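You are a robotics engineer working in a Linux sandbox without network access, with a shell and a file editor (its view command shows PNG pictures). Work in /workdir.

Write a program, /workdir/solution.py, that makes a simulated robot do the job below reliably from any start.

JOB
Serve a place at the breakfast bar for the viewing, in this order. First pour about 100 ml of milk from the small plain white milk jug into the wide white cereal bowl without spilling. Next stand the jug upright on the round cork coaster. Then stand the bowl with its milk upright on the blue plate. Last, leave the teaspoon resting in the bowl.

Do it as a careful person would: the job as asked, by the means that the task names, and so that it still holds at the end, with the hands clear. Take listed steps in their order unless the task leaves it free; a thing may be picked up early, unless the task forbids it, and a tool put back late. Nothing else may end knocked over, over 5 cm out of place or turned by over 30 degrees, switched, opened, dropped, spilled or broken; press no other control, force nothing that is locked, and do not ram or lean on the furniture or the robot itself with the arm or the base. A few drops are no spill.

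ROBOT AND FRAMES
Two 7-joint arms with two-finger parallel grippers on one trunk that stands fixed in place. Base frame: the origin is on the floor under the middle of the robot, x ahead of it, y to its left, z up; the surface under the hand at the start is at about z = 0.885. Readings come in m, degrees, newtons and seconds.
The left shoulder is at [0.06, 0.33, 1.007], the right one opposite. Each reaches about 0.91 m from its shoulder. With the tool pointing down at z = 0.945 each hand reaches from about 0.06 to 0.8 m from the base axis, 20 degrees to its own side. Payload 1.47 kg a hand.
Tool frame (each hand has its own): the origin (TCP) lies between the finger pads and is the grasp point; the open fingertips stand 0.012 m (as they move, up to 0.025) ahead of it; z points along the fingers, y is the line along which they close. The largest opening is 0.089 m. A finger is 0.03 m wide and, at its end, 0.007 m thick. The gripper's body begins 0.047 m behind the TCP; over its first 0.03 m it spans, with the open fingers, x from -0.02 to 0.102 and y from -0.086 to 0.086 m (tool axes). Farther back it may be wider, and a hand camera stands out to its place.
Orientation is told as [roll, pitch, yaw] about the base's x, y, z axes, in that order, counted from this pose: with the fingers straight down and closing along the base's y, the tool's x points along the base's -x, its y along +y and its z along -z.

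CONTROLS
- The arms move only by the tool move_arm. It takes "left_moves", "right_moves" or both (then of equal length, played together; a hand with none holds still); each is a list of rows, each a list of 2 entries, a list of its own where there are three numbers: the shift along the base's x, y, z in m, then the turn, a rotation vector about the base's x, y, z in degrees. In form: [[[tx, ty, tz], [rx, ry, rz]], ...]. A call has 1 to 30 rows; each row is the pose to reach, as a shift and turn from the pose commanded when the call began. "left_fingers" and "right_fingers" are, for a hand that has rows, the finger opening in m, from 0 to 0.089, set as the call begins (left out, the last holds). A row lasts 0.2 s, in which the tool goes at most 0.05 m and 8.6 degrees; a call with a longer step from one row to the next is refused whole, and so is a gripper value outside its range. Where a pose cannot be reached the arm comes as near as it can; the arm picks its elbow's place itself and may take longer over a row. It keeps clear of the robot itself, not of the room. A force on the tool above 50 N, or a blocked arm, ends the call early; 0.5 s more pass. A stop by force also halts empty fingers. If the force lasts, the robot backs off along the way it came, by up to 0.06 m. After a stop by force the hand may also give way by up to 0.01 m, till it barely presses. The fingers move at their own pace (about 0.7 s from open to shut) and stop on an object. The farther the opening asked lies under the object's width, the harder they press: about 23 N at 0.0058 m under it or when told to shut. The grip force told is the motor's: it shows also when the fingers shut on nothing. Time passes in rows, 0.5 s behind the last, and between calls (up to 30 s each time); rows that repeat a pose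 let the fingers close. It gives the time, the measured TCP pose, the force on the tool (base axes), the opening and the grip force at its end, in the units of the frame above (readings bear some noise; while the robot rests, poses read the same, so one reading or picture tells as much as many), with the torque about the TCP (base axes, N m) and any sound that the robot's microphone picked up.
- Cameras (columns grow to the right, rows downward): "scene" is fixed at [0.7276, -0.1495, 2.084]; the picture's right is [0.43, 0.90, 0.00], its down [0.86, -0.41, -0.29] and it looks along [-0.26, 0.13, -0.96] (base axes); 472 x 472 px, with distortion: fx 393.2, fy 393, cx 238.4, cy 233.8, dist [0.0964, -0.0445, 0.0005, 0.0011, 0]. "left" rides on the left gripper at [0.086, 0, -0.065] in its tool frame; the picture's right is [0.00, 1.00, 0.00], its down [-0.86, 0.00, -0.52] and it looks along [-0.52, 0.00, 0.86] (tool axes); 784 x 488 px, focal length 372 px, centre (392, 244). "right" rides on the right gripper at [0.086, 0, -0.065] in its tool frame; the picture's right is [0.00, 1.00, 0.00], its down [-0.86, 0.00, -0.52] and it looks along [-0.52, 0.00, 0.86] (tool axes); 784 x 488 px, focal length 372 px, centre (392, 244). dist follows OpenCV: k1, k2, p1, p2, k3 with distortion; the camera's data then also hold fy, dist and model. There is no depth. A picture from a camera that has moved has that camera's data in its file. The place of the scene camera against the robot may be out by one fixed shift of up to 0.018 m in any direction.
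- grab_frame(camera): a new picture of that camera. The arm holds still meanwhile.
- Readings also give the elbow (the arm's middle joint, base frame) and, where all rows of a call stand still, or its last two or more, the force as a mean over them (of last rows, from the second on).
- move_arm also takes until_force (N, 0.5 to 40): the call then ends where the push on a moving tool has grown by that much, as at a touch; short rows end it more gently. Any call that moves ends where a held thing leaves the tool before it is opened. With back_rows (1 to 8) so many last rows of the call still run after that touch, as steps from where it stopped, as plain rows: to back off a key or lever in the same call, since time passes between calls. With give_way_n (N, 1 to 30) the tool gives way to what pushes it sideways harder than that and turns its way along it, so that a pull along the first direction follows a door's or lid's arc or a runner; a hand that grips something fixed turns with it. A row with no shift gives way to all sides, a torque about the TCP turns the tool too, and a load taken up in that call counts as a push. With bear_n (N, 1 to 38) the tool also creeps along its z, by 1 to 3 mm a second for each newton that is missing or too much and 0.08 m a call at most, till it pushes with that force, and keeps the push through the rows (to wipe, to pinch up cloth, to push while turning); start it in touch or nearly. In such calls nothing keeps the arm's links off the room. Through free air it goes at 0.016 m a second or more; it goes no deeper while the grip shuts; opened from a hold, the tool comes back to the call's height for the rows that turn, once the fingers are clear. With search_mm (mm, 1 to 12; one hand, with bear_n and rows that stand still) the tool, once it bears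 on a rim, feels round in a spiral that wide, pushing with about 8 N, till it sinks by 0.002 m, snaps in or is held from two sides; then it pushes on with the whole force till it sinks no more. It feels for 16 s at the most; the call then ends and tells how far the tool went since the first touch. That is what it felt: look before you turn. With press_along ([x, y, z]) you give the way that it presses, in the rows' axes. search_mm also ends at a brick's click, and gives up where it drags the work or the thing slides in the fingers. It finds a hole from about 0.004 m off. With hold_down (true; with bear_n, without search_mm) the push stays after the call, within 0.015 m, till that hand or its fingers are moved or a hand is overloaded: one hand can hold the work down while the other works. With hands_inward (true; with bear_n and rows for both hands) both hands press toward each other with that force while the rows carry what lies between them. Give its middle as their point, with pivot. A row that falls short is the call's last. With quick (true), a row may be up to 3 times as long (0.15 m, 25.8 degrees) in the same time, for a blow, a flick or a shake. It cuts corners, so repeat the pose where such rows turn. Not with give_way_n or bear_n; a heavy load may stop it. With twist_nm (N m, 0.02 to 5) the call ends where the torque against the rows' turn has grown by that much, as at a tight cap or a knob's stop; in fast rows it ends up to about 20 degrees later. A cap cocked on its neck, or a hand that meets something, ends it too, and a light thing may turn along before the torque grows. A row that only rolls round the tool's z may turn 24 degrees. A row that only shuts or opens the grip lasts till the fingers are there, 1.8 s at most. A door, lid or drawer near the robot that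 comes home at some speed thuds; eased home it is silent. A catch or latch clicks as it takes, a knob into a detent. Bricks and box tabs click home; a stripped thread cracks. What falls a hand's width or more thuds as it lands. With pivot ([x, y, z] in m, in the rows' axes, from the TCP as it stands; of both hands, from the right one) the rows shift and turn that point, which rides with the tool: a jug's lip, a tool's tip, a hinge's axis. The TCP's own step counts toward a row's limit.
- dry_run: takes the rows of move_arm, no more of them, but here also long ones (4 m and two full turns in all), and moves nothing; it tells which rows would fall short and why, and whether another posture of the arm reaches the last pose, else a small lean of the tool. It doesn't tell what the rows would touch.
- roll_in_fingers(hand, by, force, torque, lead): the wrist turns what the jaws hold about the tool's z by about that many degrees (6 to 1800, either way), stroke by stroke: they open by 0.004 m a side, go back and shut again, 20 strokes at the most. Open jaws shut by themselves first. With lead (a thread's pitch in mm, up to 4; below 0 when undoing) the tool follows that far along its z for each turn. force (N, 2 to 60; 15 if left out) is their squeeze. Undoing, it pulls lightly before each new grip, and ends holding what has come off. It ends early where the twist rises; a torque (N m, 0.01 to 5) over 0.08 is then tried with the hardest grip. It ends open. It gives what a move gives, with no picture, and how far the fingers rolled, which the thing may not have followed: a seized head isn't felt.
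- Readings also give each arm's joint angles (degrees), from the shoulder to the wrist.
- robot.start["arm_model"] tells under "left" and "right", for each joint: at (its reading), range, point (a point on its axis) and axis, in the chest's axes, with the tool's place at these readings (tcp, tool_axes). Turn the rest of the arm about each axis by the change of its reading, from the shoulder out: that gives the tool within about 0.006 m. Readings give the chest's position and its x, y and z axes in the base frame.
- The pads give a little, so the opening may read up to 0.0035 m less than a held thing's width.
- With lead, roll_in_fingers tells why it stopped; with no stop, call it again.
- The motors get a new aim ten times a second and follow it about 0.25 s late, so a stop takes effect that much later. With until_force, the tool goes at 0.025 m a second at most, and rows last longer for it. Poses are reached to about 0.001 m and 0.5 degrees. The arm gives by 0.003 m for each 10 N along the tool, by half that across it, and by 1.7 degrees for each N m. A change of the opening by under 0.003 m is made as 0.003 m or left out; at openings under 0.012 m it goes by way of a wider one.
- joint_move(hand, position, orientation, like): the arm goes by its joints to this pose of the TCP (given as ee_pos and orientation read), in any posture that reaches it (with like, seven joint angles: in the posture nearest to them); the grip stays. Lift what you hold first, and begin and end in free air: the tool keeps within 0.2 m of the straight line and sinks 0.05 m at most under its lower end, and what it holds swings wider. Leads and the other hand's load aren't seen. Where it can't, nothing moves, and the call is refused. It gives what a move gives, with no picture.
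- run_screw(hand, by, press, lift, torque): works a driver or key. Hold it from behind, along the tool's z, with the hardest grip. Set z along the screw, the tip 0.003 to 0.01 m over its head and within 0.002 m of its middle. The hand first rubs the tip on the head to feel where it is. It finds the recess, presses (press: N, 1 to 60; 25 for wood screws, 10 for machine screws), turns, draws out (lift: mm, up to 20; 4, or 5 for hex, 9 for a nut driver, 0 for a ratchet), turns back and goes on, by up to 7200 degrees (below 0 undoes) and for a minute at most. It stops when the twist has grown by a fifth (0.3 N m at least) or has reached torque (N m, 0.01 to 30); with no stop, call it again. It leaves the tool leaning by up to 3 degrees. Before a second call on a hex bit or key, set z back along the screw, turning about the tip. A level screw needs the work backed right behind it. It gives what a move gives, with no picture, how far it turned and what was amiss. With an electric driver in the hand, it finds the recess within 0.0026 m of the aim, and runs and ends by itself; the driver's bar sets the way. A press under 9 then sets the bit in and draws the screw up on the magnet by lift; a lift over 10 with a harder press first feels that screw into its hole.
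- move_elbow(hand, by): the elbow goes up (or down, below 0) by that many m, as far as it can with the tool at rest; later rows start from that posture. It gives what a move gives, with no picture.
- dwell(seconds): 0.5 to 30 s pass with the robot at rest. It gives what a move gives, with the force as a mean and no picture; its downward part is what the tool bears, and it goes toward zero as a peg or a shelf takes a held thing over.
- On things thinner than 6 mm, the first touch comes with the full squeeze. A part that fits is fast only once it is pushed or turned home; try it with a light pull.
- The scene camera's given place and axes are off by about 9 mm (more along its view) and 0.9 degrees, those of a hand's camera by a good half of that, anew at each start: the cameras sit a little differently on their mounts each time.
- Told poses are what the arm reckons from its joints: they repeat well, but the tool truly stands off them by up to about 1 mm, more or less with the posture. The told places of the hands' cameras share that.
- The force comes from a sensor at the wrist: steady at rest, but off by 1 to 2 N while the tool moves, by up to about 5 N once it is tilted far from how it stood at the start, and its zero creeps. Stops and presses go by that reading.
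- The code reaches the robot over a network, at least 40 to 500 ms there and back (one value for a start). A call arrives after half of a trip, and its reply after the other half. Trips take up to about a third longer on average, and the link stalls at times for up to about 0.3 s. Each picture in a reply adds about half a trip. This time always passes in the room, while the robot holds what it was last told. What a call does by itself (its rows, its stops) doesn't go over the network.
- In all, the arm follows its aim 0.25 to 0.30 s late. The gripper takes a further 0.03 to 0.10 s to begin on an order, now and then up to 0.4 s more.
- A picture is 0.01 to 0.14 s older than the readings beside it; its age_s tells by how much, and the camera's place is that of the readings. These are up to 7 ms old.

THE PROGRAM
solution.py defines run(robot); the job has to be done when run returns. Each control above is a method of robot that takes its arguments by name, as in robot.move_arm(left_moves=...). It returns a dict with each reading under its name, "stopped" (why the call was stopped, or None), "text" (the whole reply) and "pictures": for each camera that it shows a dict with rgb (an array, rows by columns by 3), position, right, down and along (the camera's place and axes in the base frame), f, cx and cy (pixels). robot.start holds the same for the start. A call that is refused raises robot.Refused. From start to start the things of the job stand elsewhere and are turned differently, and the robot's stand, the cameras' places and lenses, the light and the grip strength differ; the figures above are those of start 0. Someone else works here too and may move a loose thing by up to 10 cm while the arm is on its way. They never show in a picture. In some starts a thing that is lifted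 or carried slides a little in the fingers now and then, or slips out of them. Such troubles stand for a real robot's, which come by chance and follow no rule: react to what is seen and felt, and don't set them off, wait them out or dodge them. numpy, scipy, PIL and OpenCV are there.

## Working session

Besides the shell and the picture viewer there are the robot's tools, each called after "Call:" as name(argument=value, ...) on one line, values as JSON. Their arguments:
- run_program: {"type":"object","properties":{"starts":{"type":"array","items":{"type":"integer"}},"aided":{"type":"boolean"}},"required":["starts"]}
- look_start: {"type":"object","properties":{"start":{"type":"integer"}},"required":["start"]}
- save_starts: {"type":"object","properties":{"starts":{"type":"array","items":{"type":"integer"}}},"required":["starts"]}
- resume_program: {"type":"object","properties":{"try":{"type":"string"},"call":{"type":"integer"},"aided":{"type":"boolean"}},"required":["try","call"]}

Start 0 reads:
clock: 0.0
left_ee_pos: [0.3863, 0.0612, 1.2234]
left_orientation: [0.0, 0.0, -0.1]
left_force: [0.0, 0.0, 0.0]
left_ft_torque: [0.0, 0.0, 0.0]
left_finger_gap: 0.0889
left_finger_force: 0.2
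left_joint angles: [33.8, -2.8, 5.4, 76.9, 0.3, 105.8, -140.8]
left_elbow: [0.0892, 0.305, 1.3021]
right_ee_pos: [0.3283, -0.2149, 1.2348]
right_orientation: [0.0, 0.0, -0.1]
right_force: [0.0, 0.0, 0.0]
right_ft_torque: [0.0, 0.0, 0.0]
right_finger_gap: 0.0889
right_finger_force: 0.0
right_joint angles: [74.3, -32.4, -28.0, 95.4, -15.8, 113.0, -136.2]
right_elbow: [0.0519, -0.45, 1.279]
chest position: [-0.0, -0.0, 1.0068]
chest axes: [[1.0, -0.0002, 0.0], [0.0002, 1.0, 0.0], [0.0, 0.0, 1.0]]
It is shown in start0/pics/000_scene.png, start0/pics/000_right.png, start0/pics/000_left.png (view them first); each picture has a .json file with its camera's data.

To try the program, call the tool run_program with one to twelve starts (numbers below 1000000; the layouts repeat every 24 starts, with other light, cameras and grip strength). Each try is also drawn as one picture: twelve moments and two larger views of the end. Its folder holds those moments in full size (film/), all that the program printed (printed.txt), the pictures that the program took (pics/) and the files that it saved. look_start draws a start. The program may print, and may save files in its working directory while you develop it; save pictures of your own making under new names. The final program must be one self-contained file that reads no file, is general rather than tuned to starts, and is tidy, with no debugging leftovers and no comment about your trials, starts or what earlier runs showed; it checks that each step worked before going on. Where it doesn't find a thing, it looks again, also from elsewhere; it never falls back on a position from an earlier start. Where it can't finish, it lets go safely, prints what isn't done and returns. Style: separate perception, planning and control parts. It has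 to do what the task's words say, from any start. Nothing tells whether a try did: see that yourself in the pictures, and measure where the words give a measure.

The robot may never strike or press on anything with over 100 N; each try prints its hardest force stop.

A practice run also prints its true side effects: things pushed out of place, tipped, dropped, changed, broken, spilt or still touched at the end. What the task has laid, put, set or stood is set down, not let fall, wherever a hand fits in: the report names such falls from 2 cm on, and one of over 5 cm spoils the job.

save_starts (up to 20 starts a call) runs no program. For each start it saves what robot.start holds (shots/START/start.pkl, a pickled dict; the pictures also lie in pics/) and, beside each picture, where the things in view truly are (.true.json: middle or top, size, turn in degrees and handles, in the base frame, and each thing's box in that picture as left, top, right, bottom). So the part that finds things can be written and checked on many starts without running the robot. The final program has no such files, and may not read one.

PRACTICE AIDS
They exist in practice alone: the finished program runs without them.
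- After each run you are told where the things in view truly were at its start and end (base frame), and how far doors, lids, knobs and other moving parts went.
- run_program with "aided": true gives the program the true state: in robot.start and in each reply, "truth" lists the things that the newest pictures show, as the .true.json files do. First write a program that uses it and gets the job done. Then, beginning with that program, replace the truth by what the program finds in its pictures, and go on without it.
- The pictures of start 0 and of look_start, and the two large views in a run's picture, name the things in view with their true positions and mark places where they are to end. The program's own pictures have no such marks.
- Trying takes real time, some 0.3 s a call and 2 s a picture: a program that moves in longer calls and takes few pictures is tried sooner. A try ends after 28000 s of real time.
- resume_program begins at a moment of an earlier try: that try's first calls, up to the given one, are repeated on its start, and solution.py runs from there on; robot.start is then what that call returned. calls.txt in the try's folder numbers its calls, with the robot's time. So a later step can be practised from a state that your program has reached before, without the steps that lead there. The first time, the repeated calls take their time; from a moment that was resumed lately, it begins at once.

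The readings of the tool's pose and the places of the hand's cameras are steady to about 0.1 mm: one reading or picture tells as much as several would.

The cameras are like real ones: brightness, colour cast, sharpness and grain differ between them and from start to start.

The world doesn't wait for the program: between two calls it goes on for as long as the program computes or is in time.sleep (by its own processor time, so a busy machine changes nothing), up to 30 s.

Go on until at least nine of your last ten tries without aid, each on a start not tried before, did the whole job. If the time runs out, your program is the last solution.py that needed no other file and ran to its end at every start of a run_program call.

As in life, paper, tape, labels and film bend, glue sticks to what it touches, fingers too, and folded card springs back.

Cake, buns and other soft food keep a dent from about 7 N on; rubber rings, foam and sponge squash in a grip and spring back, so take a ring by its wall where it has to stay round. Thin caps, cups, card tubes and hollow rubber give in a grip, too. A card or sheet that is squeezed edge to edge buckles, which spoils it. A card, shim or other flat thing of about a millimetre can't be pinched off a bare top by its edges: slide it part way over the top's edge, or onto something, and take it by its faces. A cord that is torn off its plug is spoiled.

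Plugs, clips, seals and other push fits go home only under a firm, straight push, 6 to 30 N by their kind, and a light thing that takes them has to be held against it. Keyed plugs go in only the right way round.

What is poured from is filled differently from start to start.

```bash
cd /workdir; ls -laR . | head -50; cat start0/pics/*.json; nproc; python3 -c "import cv2, numpy, scipy; print(cv2.__version__, numpy.__version__, scipy.__version__)"
```

```text
.:
total 16
drwxr-xr-x  4 agent agent 4096 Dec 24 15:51 .
drwxr-xr-x 22 root  root  4096 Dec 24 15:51 ..
drwxr-xr-x  2 agent agent 4096 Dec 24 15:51 pics
drwxr-xr-x  3 agent agent 4096 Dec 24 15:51 start0

./pics:
total 8
drwxr-xr-x 2 agent agent 4096 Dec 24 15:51 .
drwxr-xr-x 4 agent agent 4096 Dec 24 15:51 ..

./start0:
total 12
drwxr-xr-x 3 agent agent 4096 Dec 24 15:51 .
drwxr-xr-x 4 agent agent 4096 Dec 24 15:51 ..
drwxr-xr-x 2 agent agent 4096 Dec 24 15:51 pics

./start0/pics:
total 1312
drwxr-xr-x 2 agent agent   4096 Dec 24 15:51 .
drwxr-xr-x 3 agent agent   4096 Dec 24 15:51 ..
-rw-r--r-- 1 agent agent    197 Jan  1  1970 000_left.json
-rw-r--r-- 1 agent agent 504375 Jan  1  1970 000_left.png
-rw-r--r-- 1 agent agent    198 Jan  1  1970 000_right.json
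-rw-r--r-- 1 agent agent 491713 Jan  1  1970 000_right.png
-rw-r--r-- 1 agent agent    275 Jan  1  1970 000_scene.json
-rw-r--r-- 1 agent agent 316535 Jan  1  1970 000_scene.png
{"position": [0.3008, 0.0613, 1.2872], "right": [0.0021, 1.0, -0.0002], "down": [0.8556, -0.0017, 0.5176], "along": [0.5176, -0.0012, -0.8556], "f": 372.1, "cx": 392.0, "cy": 244.0, "age_s": 0.038}{"position": [0.2414, -0.2161, 1.2992], "right": [0.0023, 1.0, -0.0004], "down": [0.8556, -0.0018, 0.5176], "along": [0.5176, -0.0016, -0.8556], "f": 372.1, "cx": 392.0, "cy": 244.0, "age_s": 0.042}{"position": [0.7276, -0.1495, 2.084], "right": [0.4327, 0.9016, 0.0], "down": [0.8621, -0.4137, -0.2926], "along": [-0.2638, 0.1266, -0.9562], "f": 393.2, "cx": 238.4, "cy": 233.8, "fy": 393.0, "dist": [0.0964, -0.0445, 0.0005, 0.0011, 0], "model": "radial", "age_s": 0.101}2
4.12.0 2.3.5 1.16.1
```

View /workdir/start0/pics/000_scene.png

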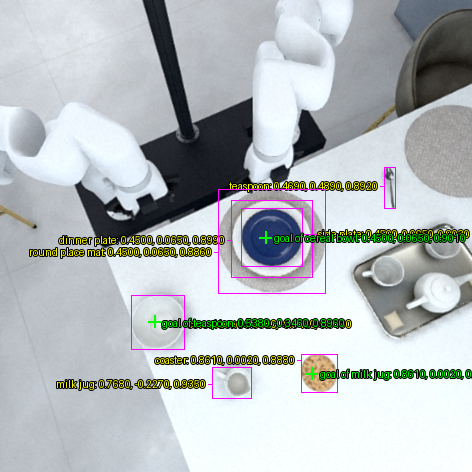

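View /workdir/start0/pics/000_left.png

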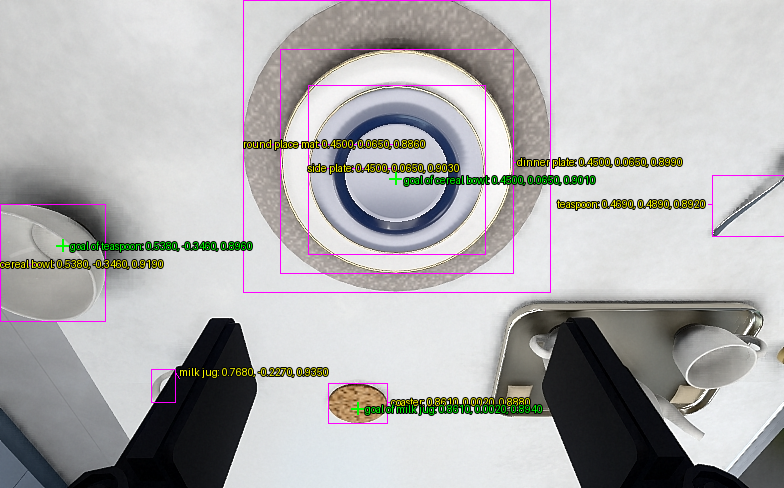

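View /workdir/start0/pics/000_right.png

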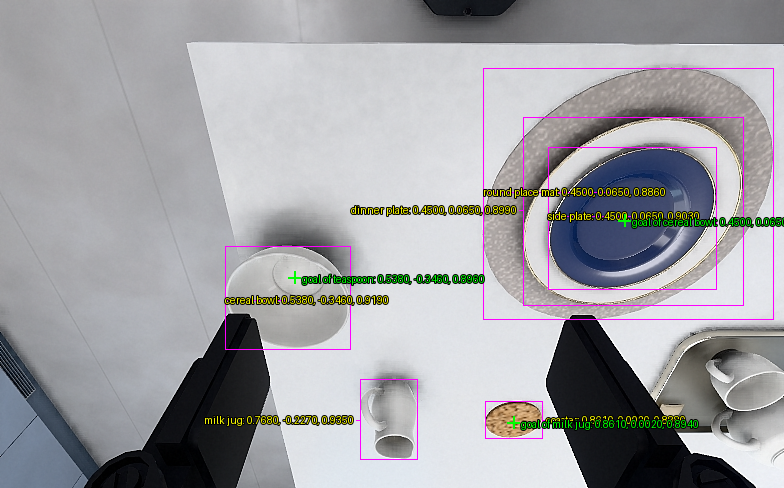

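Call:
save_starts(starts=[0,1,2,3,4,5,6,7,8,9,10,11,12,13,14,15,16,17,18,19])

```text
shots/0: start.pkl, pics/000_scene.true.json, pics/000_right.true.json, pics/000_left.true.json
shots/1: start.pkl, pics/000_scene.true.json, pics/000_right.true.json, pics/000_left.true.json
shots/2: start.pkl, pics/000_scene.true.json, pics/000_right.true.json, pics/000_left.true.json
shots/3: start.pkl, pics/000_scene.true.json, pics/000_right.true.json, pics/000_left.true.json
shots/4: start.pkl, pics/000_scene.true.json, pics/000_right.true.json, pics/000_left.true.json
shots/5: start.pkl, pics/000_scene.true.json, pics/000_right.true.json, pics/000_left.true.json
shots/6: start.pkl, pics/000_scene.true.json, pics/000_right.true.json, pics/000_left.true.json
shots/7: start.pkl, pics/000_scene.true.json, pics/000_right.true.json, pics/000_left.true.json
shots/8: start.pkl, pics/000_scene.true.json, pics/000_right.true.json, pics/000_left.true.json
shots/9: start.pkl, pics/000_scene.true.json, pics/000_right.true.json, pics/000_left.true.json
shots/10: start.pkl, pics/000_scene.true.json, pics/000_right.true.json, pics/000_left.true.json
shots/11: start.pkl, pics/000_scene.true.json, pics/000_right.true.json, pics/000_left.true.json
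shots/12: start.pkl, pics/000_scene.true.json, pics/000_right.true.json, pics/000_left.true.json
shots/13: start.pkl, pics/000_scene.true.json, pics/000_right.true.json, pics/000_left.true.json
shots/14: start.pkl, pics/000_scene.true.json, pics/000_right.true.json, pics/000_left.true.json
shots/15: start.pkl, pics/000_scene.true.json, pics/000_right.true.json, pics/000_left.true.json
shots/16: start.pkl, pics/000_scene.true.json, pics/000_right.true.json, pics/000_left.true.json
shots/17: start.pkl, pics/000_scene.true.json, pics/000_right.true.json, pics/000_left.true.json
shots/18: start.pkl, pics/000_scene.true.json, pics/000_right.true.json, pics/000_left.true.json
shots/19: start.pkl, pics/000_scene.true.json, pics/000_right.true.json, pics/000_left.true.json
```

```bash
cd /workdir; ls -R shots/0; cat shots/0/pics/000_scene.true.json; echo; python3 -c "
import pickle
d=pickle.load(open('shots/0/start.pkl','rb'))
for k,v in d.items():
    if k=='pictures':
        for c,p in v.items(): print(c,{a:(b if a!='rgb' else b.shape) for a,b in p.items()})
    else: print(k,':',v)
"
```

```text
shots/0:
pics
start.pkl

shots/0/pics:
000_left.json
000_left.png
000_left.true.json
000_right.json
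000_right.png
000_right.true.json
000_scene.json
000_scene.png
000_scene.true.json
{"time_s": 0.0, "things": [{"name": "milk jug", "centre": [0.768, -0.227, 0.935], "size": [0.115, 0.075, 0.1], "yaw": -141.0, "tilt": 0, "foot_top_z": [0.885, 0.985], "handles": [[0.726, -0.26, 0.949]], "box": [212, 367, 251, 398]}, {"name": "cereal bowl", "centre": [0.538, -0.346, 0.919], "size": [0.15, 0.148, 0.068], "yaw": 100.0, "tilt": 0, "foot_top_z": [0.885, 0.953], "box": [131, 295, 184, 349]}, {"name": "coaster", "centre": [0.861, 0.002, 0.888], "size": [0.1, 0.1, 0.006], "yaw": -7.0, "tilt": 0, "foot_top_z": [0.885, 0.891], "box": [301, 354, 337, 392]}, {"name": "side plate", "centre": [0.45, 0.065, 0.903], "size": [0.19, 0.19, 0.02], "yaw": -90.0, "tilt": 0, "foot_top_z": [0.893, 0.913], "box": [241, 208, 302, 266]}, {"name": "teaspoon", "centre": [0.469, 0.489, 0.892], "size": [0.14, 0.029, 0.014], "yaw": 156.0, "tilt": 0, "foot_top_z": [0.885, 0.899], "handles": [[0.487, 0.481, 0.892]], "box": [384, 167, 395, 208]}, {"name": "dinner plate", "centre": [0.45, 0.065, 0.899], "size": [0.25, 0.25, 0.022], "yaw": -90.0, "tilt": 0, "foot_top_z": [0.888, 0.91], "box": [231, 200, 312, 277]}, {"name": "round place mat", "centre": [0.45, 0.065, 0.886], "size": [0.34, 0.34, 0.003], "yaw": -90.0, "tilt": 0, "foot_top_z": [0.885, 0.888], "box": [218, 189, 325, 293]}]}
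stopped : None
text : clock: 0.0
left_ee_pos: [0.3863, 0.0612, 1.2234]
left_orientation: [0.0, 0.0, -0.1]
left_force: [0.0, 0.0, 0.0]
left_ft_torque: [0.0, 0.0, 0.0]
left_finger_gap: 0.0889
left_finger_force: 0.2
left_joint angles: [33.8, -2.8, 5.4, 76.9, 0.3, 105.8, -140.8]
left_elbow: [0.0892, 0.305, 1.3021]
right_ee_pos: [0.3283, -0.2149, 1.2348]
right_orientation: [0.0, 0.0, -0.1]
right_force: [0.0, 0.0, 0.0]
right_ft_torque: [0.0, 0.0, 0.0]
right_finger_gap: 0.0889
right_finger_force: 0.0
right_joint angles: [74.3, -32.4, -28.0, 95.4, -15.8, 113.0, -136.2]
right_elbow: [0.0519, -0.45, 1.279]
chest position: [-0.0, -0.0, 1.0068]
chest axes: [[1.0, -0.0002, 0.0], [0.0002, 1.0, 0.0], [0.0, 0.0, 1.0]]
clock : 0.0
left_ee_pos : [0.3863, 0.0612, 1.2234]
left_orientation : [0.0, 0.0, -0.1]
left_force : [0.0, 0.0, 0.0]
left_ft_torque : [0.0, 0.0, 0.0]
left_finger_gap : 0.0889
left_finger_force : 0.2
left_joint angles : [33.8, -2.8, 5.4, 76.9, 0.3, 105.8, -140.8]
left_elbow : [0.0892, 0.305, 1.3021]
right_ee_pos : [0.3283, -0.2149, 1.2348]
right_orientation : [0.0, 0.0, -0.1]
right_force : [0.0, 0.0, 0.0]
right_ft_torque : [0.0, 0.0, 0.0]
right_finger_gap : 0.0889
right_finger_force : 0.0
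right_joint angles : [74.3, -32.4, -28.0, 95.4, -15.8, 113.0, -136.2]
right_elbow : [0.0519, -0.45, 1.279]
chest position : [-0.0, -0.0, 1.0068]
chest axes : [[1.0, -0.0002, 0.0], [0.0002, 1.0, 0.0], [0.0, 0.0, 1.0]]
scene {'position': array([ 0.7276, -0.1495,  2.084 ]), 'right': array([0.4327, 0.9016, 0.    ]), 'down': array([ 0.8621, -0.4137, -0.2926]), 'along': array([-0.2638,  0.1266, -0.9562]), 'f': 393.2, 'cx': 238.4, 'cy': 233.8, 'fy': 393.0, 'dist': array([ 0.0964, -0.0445,  0.0005,  0.0011,  0.    ]), 'model': 'radial', 'age_s': 0.101, 'rgb': (472, 472, 3)}
right {'position': array([ 0.2414, -0.2161,  1.2992]), 'right': array([ 2.3e-03,  1.0e+00, -4.0e-04]), 'down': array([ 0.8556, -0.0018,  0.5176]), 'along': array([ 0.5176, -0.0016, -0.8556]), 'f': 372.1, 'cx': 392.0, 'cy': 244.0, 'age_s': 0.042, 'rgb': (488, 784, 3)}
left {'position': array([0.3008, 0.0613, 1.2872]), 'right': array([ 2.1e-03,  1.0e+00, -2.0e-04]), 'down': array([ 0.8556, -0.0017,  0.5176]), 'along': array([ 0.5176, -0.0012, -0.8556]), 'f': 372.1, 'cx': 392.0, 'cy': 244.0, 'age_s': 0.038, 'rgb': (488, 784, 3)}
arm_model : {'left': {'at': [33.81, -2.78, 5.38, 76.95, 0.28, 105.83, -140.81], 'range': [[-175.0, 175.0], [-116.0, 118.0], [-175.0, 175.0], [-3.0, 181.0], [-175.0, 175.0], [-95.0, 178.0], [-175.0, 175.0]], 'point': [[0.06, 0.33, 0.0], [0.06, 0.33, 0.0], [0.0482, 0.3379, 0.2927], [0.0888, 0.3048, 0.2952], [0.3274, 0.1093, 0.4632], [0.3274, 0.1093, 0.4632], [0.3862, 0.0612, 0.3661]], 'axis': [[0.0, 0.0, -1.0], [0.5565, 0.8309, 0.0], [0.0403, -0.027, -0.9988], [0.6318, 0.7751, 0.0045], [-0.745, 0.6088, -0.2727], [0.6328, 0.7743, -0.0001], [0.0002, 0.0, 1.0]], 'slides': [False, False, False, False, False, False, False], 'tcp': [0.3862, 0.0612, 0.2163], 'tool_axes': [[-1.0, 0.0012, 0.0002],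 [0.0012, 1.0, 0.0], [-0.0002, 0.0, -1.0]]}, 'right': {'at': [74.28, -32.35, -28.05, 95.43, -15.84, 112.97, -136.19], 'range': [[-175.0, 175.0], [-116.0, 118.0], [-175.0, 175.0], [-3.0, 181.0], [-175.0, 175.0], [-95.0, 178.0], [-175.0, 175.0]], 'point': [[0.06, -0.33, 0.0], [0.06, -0.33, 0.0], [0.0175, -0.4809, 0.2475], [0.0519, -0.4499, 0.2723], [0.2734, -0.2674, 0.4746], [0.2734, -0.2674, 0.4746], [0.3283, -0.2149, 0.3776]], 'axis': [[0.0, 0.0, 1.0], [-0.9626, 0.271, 0.0], [-0.145, -0.5151, 0.8448], [-0.7419, 0.6215, 0.2516], [0.6654, 0.6363, 0.3903], [-0.6912, 0.7226, 0.0004], [-0.0002, 0.0003, -1.0]], 'slides': [False, False, False, False, False, False, False], 'tcp': [0.3283, -0.2148, 0.2278], 'tool_axes': [[-1.0, 0.0014, 0.0002], [0.0014, 1.0, 0.0003], [-0.0002, 0.0003, -1.0]]}}
```

Call:
save_starts(starts=[20,21,22,23,24,25,26,27,28,29,30,31,32,33,34,35,36,37,38,39])

```text
shots/20: start.pkl, pics/000_scene.true.json, pics/000_right.true.json, pics/000_left.true.json
shots/21: start.pkl, pics/000_scene.true.json, pics/000_right.true.json, pics/000_left.true.json
shots/22: start.pkl, pics/000_scene.true.json, pics/000_right.true.json, pics/000_left.true.json
shots/23: start.pkl, pics/000_scene.true.json, pics/000_right.true.json, pics/000_left.true.json
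shots/24: start.pkl, pics/000_scene.true.json, pics/000_right.true.json, pics/000_left.true.json
shots/25: start.pkl, pics/000_scene.true.json, pics/000_right.true.json, pics/000_left.true.json
shots/26: start.pkl, pics/000_scene.true.json, pics/000_right.true.json, pics/000_left.true.json
shots/27: start.pkl, pics/000_scene.true.json, pics/000_right.true.json, pics/000_left.true.json
shots/28: start.pkl, pics/000_scene.true.json, pics/000_right.true.json, pics/000_left.true.json
shots/29: start.pkl, pics/000_scene.true.json, pics/000_right.true.json, pics/000_left.true.json
shots/30: start.pkl, pics/000_scene.true.json, pics/000_right.true.json, pics/000_left.true.json
shots/31: start.pkl, pics/000_scene.true.json, pics/000_right.true.json, pics/000_left.true.json
shots/32: start.pkl, pics/000_scene.true.json, pics/000_right.true.json, pics/000_left.true.json
shots/33: start.pkl, pics/000_scene.true.json, pics/000_right.true.json, pics/000_left.true.json
shots/34: start.pkl, pics/000_scene.true.json, pics/000_right.true.json, pics/000_left.true.json
shots/35: start.pkl, pics/000_scene.true.json, pics/000_right.true.json, pics/000_left.true.json
shots/36: start.pkl, pics/000_scene.true.json, pics/000_right.true.json, pics/000_left.true.json
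shots/37: start.pkl, pics/000_scene.true.json, pics/000_right.true.json, pics/000_left.true.json
shots/38: start.pkl, pics/000_scene.true.json, pics/000_right.true.json, pics/000_left.true.json
shots/39: start.pkl, pics/000_scene.true.json, pics/000_right.true.json, pics/000_left.true.json
```

```bash
cd /workdir; cat > tools_dump.py <<'E'
import json,pickle,glob,numpy as np
for s in range(40):
    try: d=pickle.load(open(f'shots/{s}/start.pkl','rb'))
    except: continue
    T={}
    for c in ['left','right','scene']:
        for t in json.load(open(f'shots/{s}/pics/000_{c}.true.json'))['things']: T[t['name']]=t
    print(s,'L',d['left_ee_pos'],'R',d['right_ee_pos'],'chest',d['chest position'],'cam',d['pictures']['scene']['position'],d['pictures']['scene']['rgb'].shape,d['pictures']['scene']['f'])
    for n,t in sorted(T.items()):
        if n in('dinner plate','round place mat'): continue
        print('    ',n,t['centre'],t['size'],t['yaw'],t['foot_top_z'],t.get('handles',''))
    print('    others',[n for n in T if n not in ('milk jug','cereal bowl','coaster','side plate','teaspoon')])
E
python3 tools_dump.py
```

```text
0 L [0.3863, 0.0612, 1.2234] R [0.3283, -0.2149, 1.2348] chest [-0.0, -0.0, 1.0068] cam [ 0.7276 -0.1495  2.084 ] (472, 472, 3) 393.2
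     cereal bowl [0.538, -0.346, 0.919] [0.15, 0.148, 0.068] 100.0 [0.885, 0.953] 
     coaster [0.861, 0.002, 0.888] [0.1, 0.1, 0.006] -7.0 [0.885, 0.891] 
     milk jug [0.768, -0.227, 0.935] [0.115, 0.075, 0.1] -141.0 [0.885, 0.985] [[0.726, -0.26, 0.949]]
     side plate [0.45, 0.065, 0.903] [0.19, 0.19, 0.02] -90.0 [0.893, 0.913] 
     teaspoon [0.469, 0.489, 0.892] [0.14, 0.029, 0.014] 156.0 [0.885, 0.899] [[0.487, 0.481, 0.892]]
    others ['dinner plate', 'round place mat']
1 L [0.3644, 0.1435, 1.2074] R [0.3355, -0.2023, 1.2685] chest [-0.0, -0.0, 1.007] cam [0.1618 0.427  2.0832] (472, 472, 3) 320.5
     cereal bowl [0.493, -0.233, 0.919] [0.15, 0.148, 0.068] -105.0 [0.885, 0.953] 
     coaster [0.698, -0.133, 0.888] [0.1, 0.1, 0.006] 100.0 [0.885, 0.891] 
     milk jug [0.828, 0.052, 0.935] [0.115, 0.075, 0.1] 163.0 [0.885, 0.985] [[0.777, 0.068, 0.949]]
     side plate [0.35, 0.165, 0.903] [0.19, 0.19, 0.02] -90.0 [0.893, 0.913] 
     teaspoon [0.209, 0.582, 0.892] [0.14, 0.029, 0.014] 75.0 [0.885, 0.899] [[0.204, 0.563, 0.892]]
    others ['dinner plate', 'round place mat']
2 L [0.3121, 0.0742, 1.2484] R [0.3176, -0.2293, 1.1914] chest [-0.0, -0.0001, 1.0069] cam [ 0.5197 -0.0282  2.0727] (472, 472, 3) 358.5
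     cereal bowl [0.568, -0.252, 0.919] [0.15, 0.148, 0.068] -43.0 [0.885, 0.953] 
     coaster [0.921, -0.199, 0.888] [0.1, 0.1, 0.006] -8.0 [0.885, 0.891] 
     milk jug [0.683, 0.126, 0.935] [0.115, 0.075, 0.1] -163.0 [0.885, 0.985] [[0.632, 0.11, 0.949]]
     side plate [0.4, 0.065, 0.903] [0.19, 0.19, 0.02] -90.0 [0.893, 0.913] 
     teaspoon [0.382, 0.368, 0.892] [0.14, 0.029, 0.014] 86.0 [0.885, 0.899] [[0.381, 0.349, 0.892]]
    others ['dinner plate', 'round place mat']
3 L [0.3116, 0.0725, 1.2777] R [0.3349, -0.2024, 1.2363] chest [-0.0001, 0.0, 1.007] cam [0.5301 0.2627 2.0421] (472, 472, 3) 455.9
     cereal bowl [0.52, -0.26, 0.919] [0.15, 0.148, 0.068] 89.0 [0.885, 0.953] 
     coaster [0.794, -0.234, 0.888] [0.1, 0.1, 0.006] 27.0 [0.885, 0.891] 
     milk jug [0.838, -0.06, 0.935] [0.115, 0.075, 0.1] 73.0 [0.885, 0.985] [[0.855, -0.009, 0.949]]
     side plate [0.45, 0.015, 0.903] [0.19, 0.19, 0.02] -90.0 [0.893, 0.913] 
     teaspoon [0.317, 0.353, 0.892] [0.14, 0.029, 0.014] 80.0 [0.885, 0.899] [[0.314, 0.334, 0.892]]
    others ['dinner plate', 'round place mat']
4 L [0.3487, 0.1782, 1.2438] R [0.2773, -0.5281, 1.2876] chest [0.0001, -0.0, 1.0071] cam [0.6942 0.243  2.1156] (472, 472, 3) 314.6
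     cereal bowl [0.327, -0.018, 0.919] [0.15, 0.148, 0.068] -178.0 [0.885, 0.953] 
     coaster [0.636, -0.267, 0.888] [0.1, 0.1, 0.006] -64.0 [0.885, 0.891] 
     milk jug [0.934, -0.22, 0.935] [0.115, 0.075, 0.1] 41.0 [0.885, 0.985] [[0.975, -0.185, 0.949]]
     side plate [0.647, 0.152, 0.903] [0.19, 0.19, 0.02] -135.0 [0.893, 0.913] 
     teaspoon [0.74, 0.46, 0.892] [0.14, 0.029, 0.014] -170.0 [0.885, 0.899] [[0.759, 0.464, 0.892]]
    others []
5 L [0.3181, 0.0406, 1.1644] R [0.3343, -0.2032, 1.2424] chest [0.0001, -0.0002, 1.0069] cam [0.5762 0.0568 2.0222] (472, 472, 3) 390.6
     cereal bowl [0.43, -0.267, 0.919] [0.15, 0.148, 0.068] 140.0 [0.885, 0.953] 
     coaster [0.783, -0.204, 0.888] [0.1, 0.1, 0.006] 155.0 [0.885, 0.891] 
     milk jug [0.755, -0.033, 0.935] [0.115, 0.075, 0.1] 123.0 [0.885, 0.985] [[0.726, 0.012, 0.949]]
     side plate [0.45, 0.015, 0.903] [0.19, 0.19, 0.02] -90.0 [0.893, 0.913] 
     teaspoon [0.384, 0.366, 0.892] [0.14, 0.029, 0.014] -92.0 [0.885, 0.899] [[0.385, 0.385, 0.892]]
    others ['dinner plate', 'round place mat']
6 L [0.2936, 0.1272, 1.2697] R [0.3584, -0.1578, 1.2266] chest [-0.0, -0.0002, 1.007] cam [0.3885 0.4154 2.0521] (472, 472, 3) 293.5
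     cereal bowl [0.404, -0.247, 0.919] [0.15, 0.148, 0.068] -65.0 [0.885, 0.953] 
     coaster [0.882, -0.043, 0.888] [0.1, 0.1, 0.006] -86.0 [0.885, 0.891] 
     milk jug [0.911, 0.14, 0.935] [0.115, 0.075, 0.1] 41.0 [0.885, 0.985] [[0.951, 0.174, 0.949]]
     side plate [0.5, 0.115, 0.903] [0.19, 0.19, 0.02] -90.0 [0.893, 0.913] 
     teaspoon [0.528, 0.582, 0.892] [0.14, 0.029, 0.014] -20.0 [0.885, 0.899] [[0.51, 0.588, 0.892]]
    others ['dinner plate', 'round place mat']
7 L [0.331, 0.2097, 1.2589] R [0.3011, -0.1105, 1.2934] chest [-0.0001, -0.0001, 1.0071] cam [0.1852 0.1319 2.0545] (472, 472, 3) 349.4
     cereal bowl [0.205, 0.004, 0.919] [0.15, 0.148, 0.068] 56.0 [0.885, 0.953] 
     coaster [0.589, -0.309, 0.888] [0.1, 0.1, 0.006] 32.0 [0.885, 0.891] 
     milk jug [0.877, 0.027, 0.935] [0.115, 0.075, 0.1] -84.0 [0.885, 0.985] [[0.883, -0.026, 0.949]]
     side plate [0.576, 0.223, 0.903] [0.19, 0.19, 0.02] -135.0 [0.893, 0.913] 
     teaspoon [0.785, 0.376, 0.892] [0.14, 0.029, 0.014] -5.0 [0.885, 0.899] [[0.765, 0.378, 0.892]]
    others ['dinner plate', 'round place mat']
8 L [0.3761, 0.576, 1.1849] R [0.2941, -0.1257, 1.2744] chest [0.0, 0.0001, 1.0071] cam [0.297  0.479  2.0068] (472, 472, 3) 392.5
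     cereal bowl [0.469, -0.216, 0.919] [0.15, 0.148, 0.068] -123.0 [0.885, 0.953] 
     coaster [0.745, -0.103, 0.888] [0.1, 0.1, 0.006] -25.0 [0.885, 0.891] 
     milk jug [0.746, 0.066, 0.935] [0.115, 0.075, 0.1] 141.0 [0.885, 0.985] [[0.705, 0.1, 0.949]]
     side plate [0.35, 0.065, 0.903] [0.19, 0.19, 0.02] -90.0 [0.893, 0.913] Traceback (most recent call last):
  File "/workdir/tools_dump.py", line 11, in <module>
    print('    ',n,t['centre'],t['size'],t['yaw'],t['foot_top_z'],t.get('handles',''))
                               ~^^^^^^^^
KeyError: 'size'
```

```bash
cd /workdir; cat > tools_dump.py <<'E'
import json,pickle,glob,numpy as np
for s in range(25):
    d=pickle.load(open(f'shots/{s}/start.pkl','rb'))
    T={}
    for c in ['left','right','scene']:
        for t in json.load(open(f'shots/{s}/pics/000_{c}.true.json'))['things']:
            if 'size' in t or t['name'] not in T: T[t['name']]=t
    o=f"{s:2d} L{np.round(d['left_ee_pos'],2)} R{np.round(d['right_ee_pos'],2)} "
    for n in ('cereal bowl','milk jug','coaster','side plate','teaspoon'):
        t=T.get(n)
        if t is None: o+=f' {n}:NONE'; continue
        o+=f" |{n[:4]} {t.get('centre',t)} {t.get('yaw')}"
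    print(o, [n for n in T if n not in ('milk jug','cereal bowl','coaster','side plate','teaspoon')])
E
python3 tools_dump.py; cat shots/8/pics/*true.json | head -c 3000
python3 - <<'E'
from PIL import Image
for k in range(2):
    im=Image.new('RGB',(472*4,472*3))
    for i in range(12):
        im.paste(Image.open(f'/workdir/shots/{k*12+i}/pics/000_scene.png'),((i%4)*472,(i//4)*472))
    im.save(f'/workdir/pics/scenes{k}.png')
E
```

```text
 0 L[0.39 0.06 1.22] R[ 0.33 -0.21  1.23]  |cere [0.538, -0.346, 0.919] 100.0 |milk [0.768, -0.227, 0.935] -141.0 |coas [0.861, 0.002, 0.888] -7.0 |side [0.45, 0.065, 0.903] -90.0 |teas [0.469, 0.489, 0.892] 156.0 ['dinner plate', 'round place mat']
 1 L[0.36 0.14 1.21] R[ 0.34 -0.2   1.27]  |cere [0.493, -0.233, 0.919] -105.0 |milk [0.828, 0.052, 0.935] 163.0 |coas [0.698, -0.133, 0.888] 100.0 |side [0.35, 0.165, 0.903] -90.0 |teas [0.209, 0.582, 0.892] 75.0 ['dinner plate', 'round place mat']
 2 L[0.31 0.07 1.25] R[ 0.32 -0.23  1.19]  |cere [0.568, -0.252, 0.919] -43.0 |milk [0.683, 0.126, 0.935] -163.0 |coas [0.921, -0.199, 0.888] -8.0 |side [0.4, 0.065, 0.903] -90.0 |teas [0.382, 0.368, 0.892] 86.0 ['dinner plate', 'round place mat']
 3 L[0.31 0.07 1.28] R[ 0.33 -0.2   1.24]  |cere [0.52, -0.26, 0.919] 89.0 |milk [0.838, -0.06, 0.935] 73.0 |coas [0.794, -0.234, 0.888] 27.0 |side [0.45, 0.015, 0.903] -90.0 |teas [0.317, 0.353, 0.892] 80.0 ['dinner plate', 'round place mat']
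 4 L[0.35 0.18 1.24] R[ 0.28 -0.53  1.29]  |cere [0.327, -0.018, 0.919] -178.0 |milk [0.934, -0.22, 0.935] 41.0 |coas [0.636, -0.267, 0.888] -64.0 |side [0.647, 0.152, 0.903] -135.0 |teas [0.74, 0.46, 0.892] -170.0 []
 5 L[0.32 0.04 1.16] R[ 0.33 -0.2   1.24]  |cere [0.43, -0.267, 0.919] 140.0 |milk [0.755, -0.033, 0.935] 123.0 |coas [0.783, -0.204, 0.888] 155.0 |side [0.45, 0.015, 0.903] -90.0 |teas [0.384, 0.366, 0.892] -92.0 ['dinner plate', 'round place mat']
 6 L[0.29 0.13 1.27] R[ 0.36 -0.16  1.23]  |cere [0.404, -0.247, 0.919] -65.0 |milk [0.911, 0.14, 0.935] 41.0 |coas [0.882, -0.043, 0.888] -86.0 |side [0.5, 0.115, 0.903] -90.0 |teas [0.528, 0.582, 0.892] -20.0 ['dinner plate', 'round place mat']
 7 L[0.33 0.21 1.26] R[ 0.3  -0.11  1.29]  |cere [0.205, 0.004, 0.919] 56.0 |milk [0.877, 0.027, 0.935] -84.0 |coas [0.589, -0.309, 0.888] 32.0 |side [0.576, 0.223, 0.903] -135.0 |teas [0.785, 0.376, 0.892] -5.0 ['dinner plate', 'round place mat']
 8 L[0.38 0.58 1.18] R[ 0.29 -0.13  1.27]  |cere [0.469, -0.216, 0.919] -123.0 |milk [0.746, 0.066, 0.935] 141.0 |coas [0.745, -0.103, 0.888] -25.0 |side [0.35, 0.065, 0.903] -90.0 |teas [0.225, 0.471, 0.892] 104.0 ['round place mat', 'tap lever', 'teacup', 'washing-up liquid pump', 'washing-up liquid bottle', 'dinner plate', 'teapot lid', 'tea tray']
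 9 L[0.44 0.47 1.16] R[ 0.37 -0.41  1.22]  |cere [0.364, -0.442, 0.919] -31.0 |milk [0.742, 0.047, 0.935] -180.0 |coas [0.857, -0.149, 0.888] -82.0 |side [0.35, -0.035, 0.903] -90.0 |teas [0.387, 0.292, 0.892] 158.0 ['tap lever', 'teacup', 'washing-up liquid pump', 'round place mat', 'teapot lid', 'washing-up liquid bottle', 'tea tray', 'teapot', 'tea bag', 'plug']
10 L[0.39 0.05 1.22] R[ 0.32 -0.23  1.27]  |cere [0.336, -0.338, 0.919] 130.0 |milk [0.848, -0.151, 0.935] -66.0 |coas [0.791, 0.001, 0.888] -92.0 |side [0.4, 0.065, 0.903] -90.0 |teas [0.427, 0.317, 0.892] -107.0 ['dinner plate', 'round place mat']
11 L[ 0.32 -0.02  1.16] R[ 0.3  -0.35  1.28]  |cere [0.304, -0.471, 0.919] -113.0 |milk [0.819, -0.227, 0.935] 11.0 |coas [0.657, -0.291, 0.888] -115.0 |side [0.35, -0.135, 0.903] -90.0 |teas [0.307, 0.294, 0.892] 108.0 ['dinner plate', 'round place mat', 'teacup']
12 L[0.31 0.07 1.24] R[ 0.34 -0.19  1.23]  |cere [0.374, -0.151, 0.919] 52.0 |milk [0.708, -0.124, 0.935] -116.0 |coas [0.782, -0.435, 0.888] -139.0 |side [0.576, 0.081, 0.903] -135.0 |teas [0.731, 0.365, 0.892] -27.0 ['dinner plate', 'round place mat']
13 L[0.36 0.16 1.22] R[ 0.35 -0.17  1.25]  |cere [0.505, -0.202, 0.919] -145.0 |milk [0.759, 0.05, 0.935] 161.0 |coas [0.848, -0.086, 0.888] -89.0 |side [0.4, 0.115, 0.903] -90.0 |teas [0.332, 0.421, 0.892] -176.0 ['dinner plate', 'round place mat']
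14 L[0.41 0.53 1.16] R[ 0.34 -0.2   1.23]  |cere [0.647, -0.409, 0.919] -103.0 |milk [0.828, 0.071, 0.935] -179.0 |coas [0.764, -0.068, 0.888] -19.0 |side [0.45, 0.015, 0.903] -90.0 |teas [0.362, 0.427, 0.892] 133.0 ['round place mat', 'teacup', 'tap lever', 'washing-up liquid pump', 'dinner plate', 'washing-up liquid bottle']
15 L[0.29 0.27 1.2 ] R[ 0.39 -0.07  1.19]  |cere [0.383, -0.05, 0.919] 173.0 |milk [0.604, 0.252, 0.935] 17.0 |coas [0.831, -0.007, 0.888] -39.0 |side [0.35, 0.365, 0.903] -90.0 |teas [0.413, 0.776, 0.892] -9.0 ['dinner plate', 'round place mat']
16 L[0.47 0.64 1.16] R[ 0.35 -0.17  1.26]  |cere [0.385, -0.227, 0.919] 61.0 |milk [0.806, 0.098, 0.935] -7.0 |coas [0.797, -0.139, 0.888] -139.0 |side [0.45, 0.115, 0.903] -90.0 |teas [0.441, 0.41, 0.892] 27.0 ['round place mat', 'tap lever', 'teacup', 'washing-up liquid pump', 'washing-up liquid bottle', 'teapot lid', 'tea tray', 'teapot', 'tea bag']
17 L[0.35 0.17 1.26] R[ 0.31 -0.1   1.29]  |cere [0.289, -0.095, 0.919] -101.0 |milk [0.764, 0.198, 0.935] 153.0 |coas [0.853, -0.045, 0.888] -55.0 |side [0.35, 0.165, 0.903] -90.0 |teas [0.302, 0.398, 0.892] 179.0 ['dinner plate', 'round place mat']
18 L[0.38 0.1  1.24] R[ 0.3  -0.25  1.26]  |cere [0.543, -0.333, 0.919] -123.0 |milk [0.851, -0.003, 0.935] 175.0 |coas [0.719, -0.135, 0.888] -82.0 |side [0.45, 0.065, 0.903] -90.0 |teas [0.333, 0.464, 0.892] 70.0 ['dinner plate', 'round place mat']
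19 L[0.34 0.4  1.16] R[ 0.29 -0.36  1.28]  |cere [0.263, -0.453, 0.919] -178.0 |milk [0.842, -0.15, 0.935] -106.0 |coas [0.712, -0.377, 0.888] -14.0 |side [0.35, -0.035, 0.903] -90.0 |teas [0.329, 0.418, 0.892] -37.0 ['teacup', 'round place mat', 'tap lever', 'teapot lid', 'washing-up liquid pump', 'tea tray', 'teapot']
20 L[0.42 0.51 1.2 ] R[ 0.28 -0.27  1.22]  |cere [0.481, -0.354, 0.919] 141.0 |milk [0.858, 0.072, 0.935] 40.0 |coas [0.7, -0.341, 0.888] 16.0 |side [0.45, 0.015, 0.903] -90.0 |teas [0.514, 0.36, 0.892] 161.0 ['round place mat', 'teacup', 'tap lever', 'washing-up liquid pump']
21 L[0.34 0.4  1.16] R[ 0.35 -0.44  1.19]  |cere [0.289, -0.456, 0.919] 178.0 |milk [0.836, -0.024, 0.935] 136.0 |coas [0.684, -0.325, 0.888] -85.0 |side [0.35, -0.035, 0.903] -90.0 |teas [0.298, 0.404, 0.892] -151.0 ['teacup', 'round place mat', 'tap lever', 'teapot lid', 'washing-up liquid pump', 'tea tray', 'teapot']
22 L[0.42 0.5  1.22] R[ 0.3  -0.25  1.29]  |cere [0.525, -0.397, 0.919] -161.0 |milk [0.821, -0.027, 0.935] 65.0 |coas [0.82, -0.234, 0.888] -36.0 |side [0.5, 0.015, 0.903] -90.0 |teas [0.585, 0.367, 0.892] -83.0 ['round place mat', 'teacup']
23 L[0.29 0.13 1.26] R[ 0.34 -0.2   1.26]  |cere [0.291, -0.057, 0.919] -46.0 |milk [0.875, -0.189, 0.935] -70.0 |coas [0.711, -0.427, 0.888] 59.0 |side [0.647, 0.152, 0.903] -135.0 |teas [0.771, 0.473, 0.892] 148.0 []
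24 L[0.38 0.1  1.2 ] R[ 0.31 -0.23  1.18]  |cere [0.538, -0.346, 0.919] 100.0 |milk [0.768, -0.227, 0.935] -141.0 |coas [0.861, 0.002, 0.888] -7.0 |side [0.45, 0.065, 0.903] -90.0 |teas [0.469, 0.489, 0.892] 156.0 ['dinner plate', 'round place mat']
{"time_s": 0.0, "things": [{"name": "milk jug", "centre": [0.746, 0.066, 0.935], "size": [0.115, 0.075, 0.1], "yaw": 141.0, "tilt": 0, "foot_top_z": [0.885, 0.985], "handles": [[0.705, 0.1, 0.949]], "box": [0, 378, 55, 463]}, {"name": "cereal bowl", "centre": [0.469, -0.216, 0.919], "size": [0.15, 0.148, 0.068], "yaw": -123.0, "tilt": 0, "foot_top_z": [0.885, 0.953]}, {"name": "coaster", "centre": [0.745, -0.103, 0.888], "size": [0.1, 0.1, 0.006], "yaw": -25.0, "tilt": 0, "foot_top_z": [0.885, 0.891]}, {"name": "side plate", "centre": [0.35, 0.065, 0.903], "size": [0.19, 0.19, 0.02], "yaw": -90.0, "tilt": 0, "foot_top_z": [0.893, 0.913]}, {"name": "teaspoon", "centre": [0.225, 0.471, 0.892], "size": [0.14, 0.029, 0.014], "yaw": 104.0, "tilt": 0, "foot_top_z": [0.885, 0.899], "handles": [[0.23, 0.452, 0.892]]}, {"name": "round place mat", "centre": [0.35, 0.755, 0.887], "size": [0.34, 0.34, 0.003], "yaw": -90.0, "tilt": 0, "foot_top_z": [0.885, 0.888], "box": [400, 0, 784, 252]}, {"name": "tap lever", "centre": [0.64, 0.645, 0.966], "handles": [[0.64, 0.635, 1.025]], "moves": "turns", "axis": [0.0, 1.0, 0.0], "pivot": [0.64, 0.662, 0.945], "now": 0.0, "shut_open": [0.0, 50.0], "box": [438, 349, 464, 454]}, {"name": "teacup", "centre": [0.595, 0.51, 0.92], "size": [0.112, 0.086, 0.062], "yaw": 110.0, "tilt": 0, "foot_top_z": [0.889, 0.951], "handles": [[0.577, 0.559, 0.929]], "box": [280, 293, 378, 370]}, {"name": "washing-up liquid pump", "centre": [0.588, 0.83, 1.043], "handles": [[0.575, 0.83, 1.05]], "moves": "slides", "axis":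 [0.0, 0.0, -1.0], "now": -0.0, "shut_open": [0.0, 0.013], "box": [649, 364, 698, 431]}, {"name": "washing-up liquid bottle", "centre": [0.575, 0.83, 0.946], "size": [0.076, 0.076, 0.122], "yaw": -90.0, "tilt": 0, "foot_top_z": [0.885, 1.007], "box": [563, 265, 672, 378]}, {"name": "dinner plate", "centre": [0.35, 0.065, 0.899], "size": [0.25, 0.25, 0.022], "yaw": -90.0, "tilt": 0, "foot_top_z": [0.888, 0.91]}, {"name": "teapot lid", "centre": [0.71, 0.403, 0.992], "size": [0.069, 0.069, 0.032], "yaw": -90.0, "tilt": 0, "foot_top_z": [0.976, 1.008], "handles": [[0.71, 0.403, 1.005]], "box": [235, 413, 273, 454]}, {"name": "round place mat", "centre": [0.35, 0.065, 0.886], "size": [0.34, 0.34, 0.003], "yaw": -90.0, "tilt": 0, "foot_top_z": [0.885, 0.888], "box": [0, 65, 37, 238]}, {"name": "teacup", "centre": [0.595, 0.3, 0.92], "size": [0.112, 0.086, 0.062], "yaw": -110.0, "tilt": 0, "foot_top_z": [0.889, 0.951], "handles": [[0.577, 0.251, 0.929]], "box": [94, 293, 201, 371]}, {"name": "tea tray", "centre": [0.66, 0.405, 0.893], "size": [0.36, 0.24, 0.016], "yaw": -90.0, "tilt": 0, "foot_top_z": [0.885, 0.901], "box": [94, 267, 397, 406]}]}{"time_s": 0.0, "things": [{"name": "milk jug", "centre": [0.746, 0.066, 0.935], "size": [0.115, 0.075, 0.1], "yaw": 141.0, "tilt": 0, "foot_top_z": [0.885, 0.985], "handles": [[0.705, 0.1, 0.949]], "box": [473, 370, 538, 445]}, {"name": "cereal bowl", "centre": [0.469, -0.216, 0.919], "
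```

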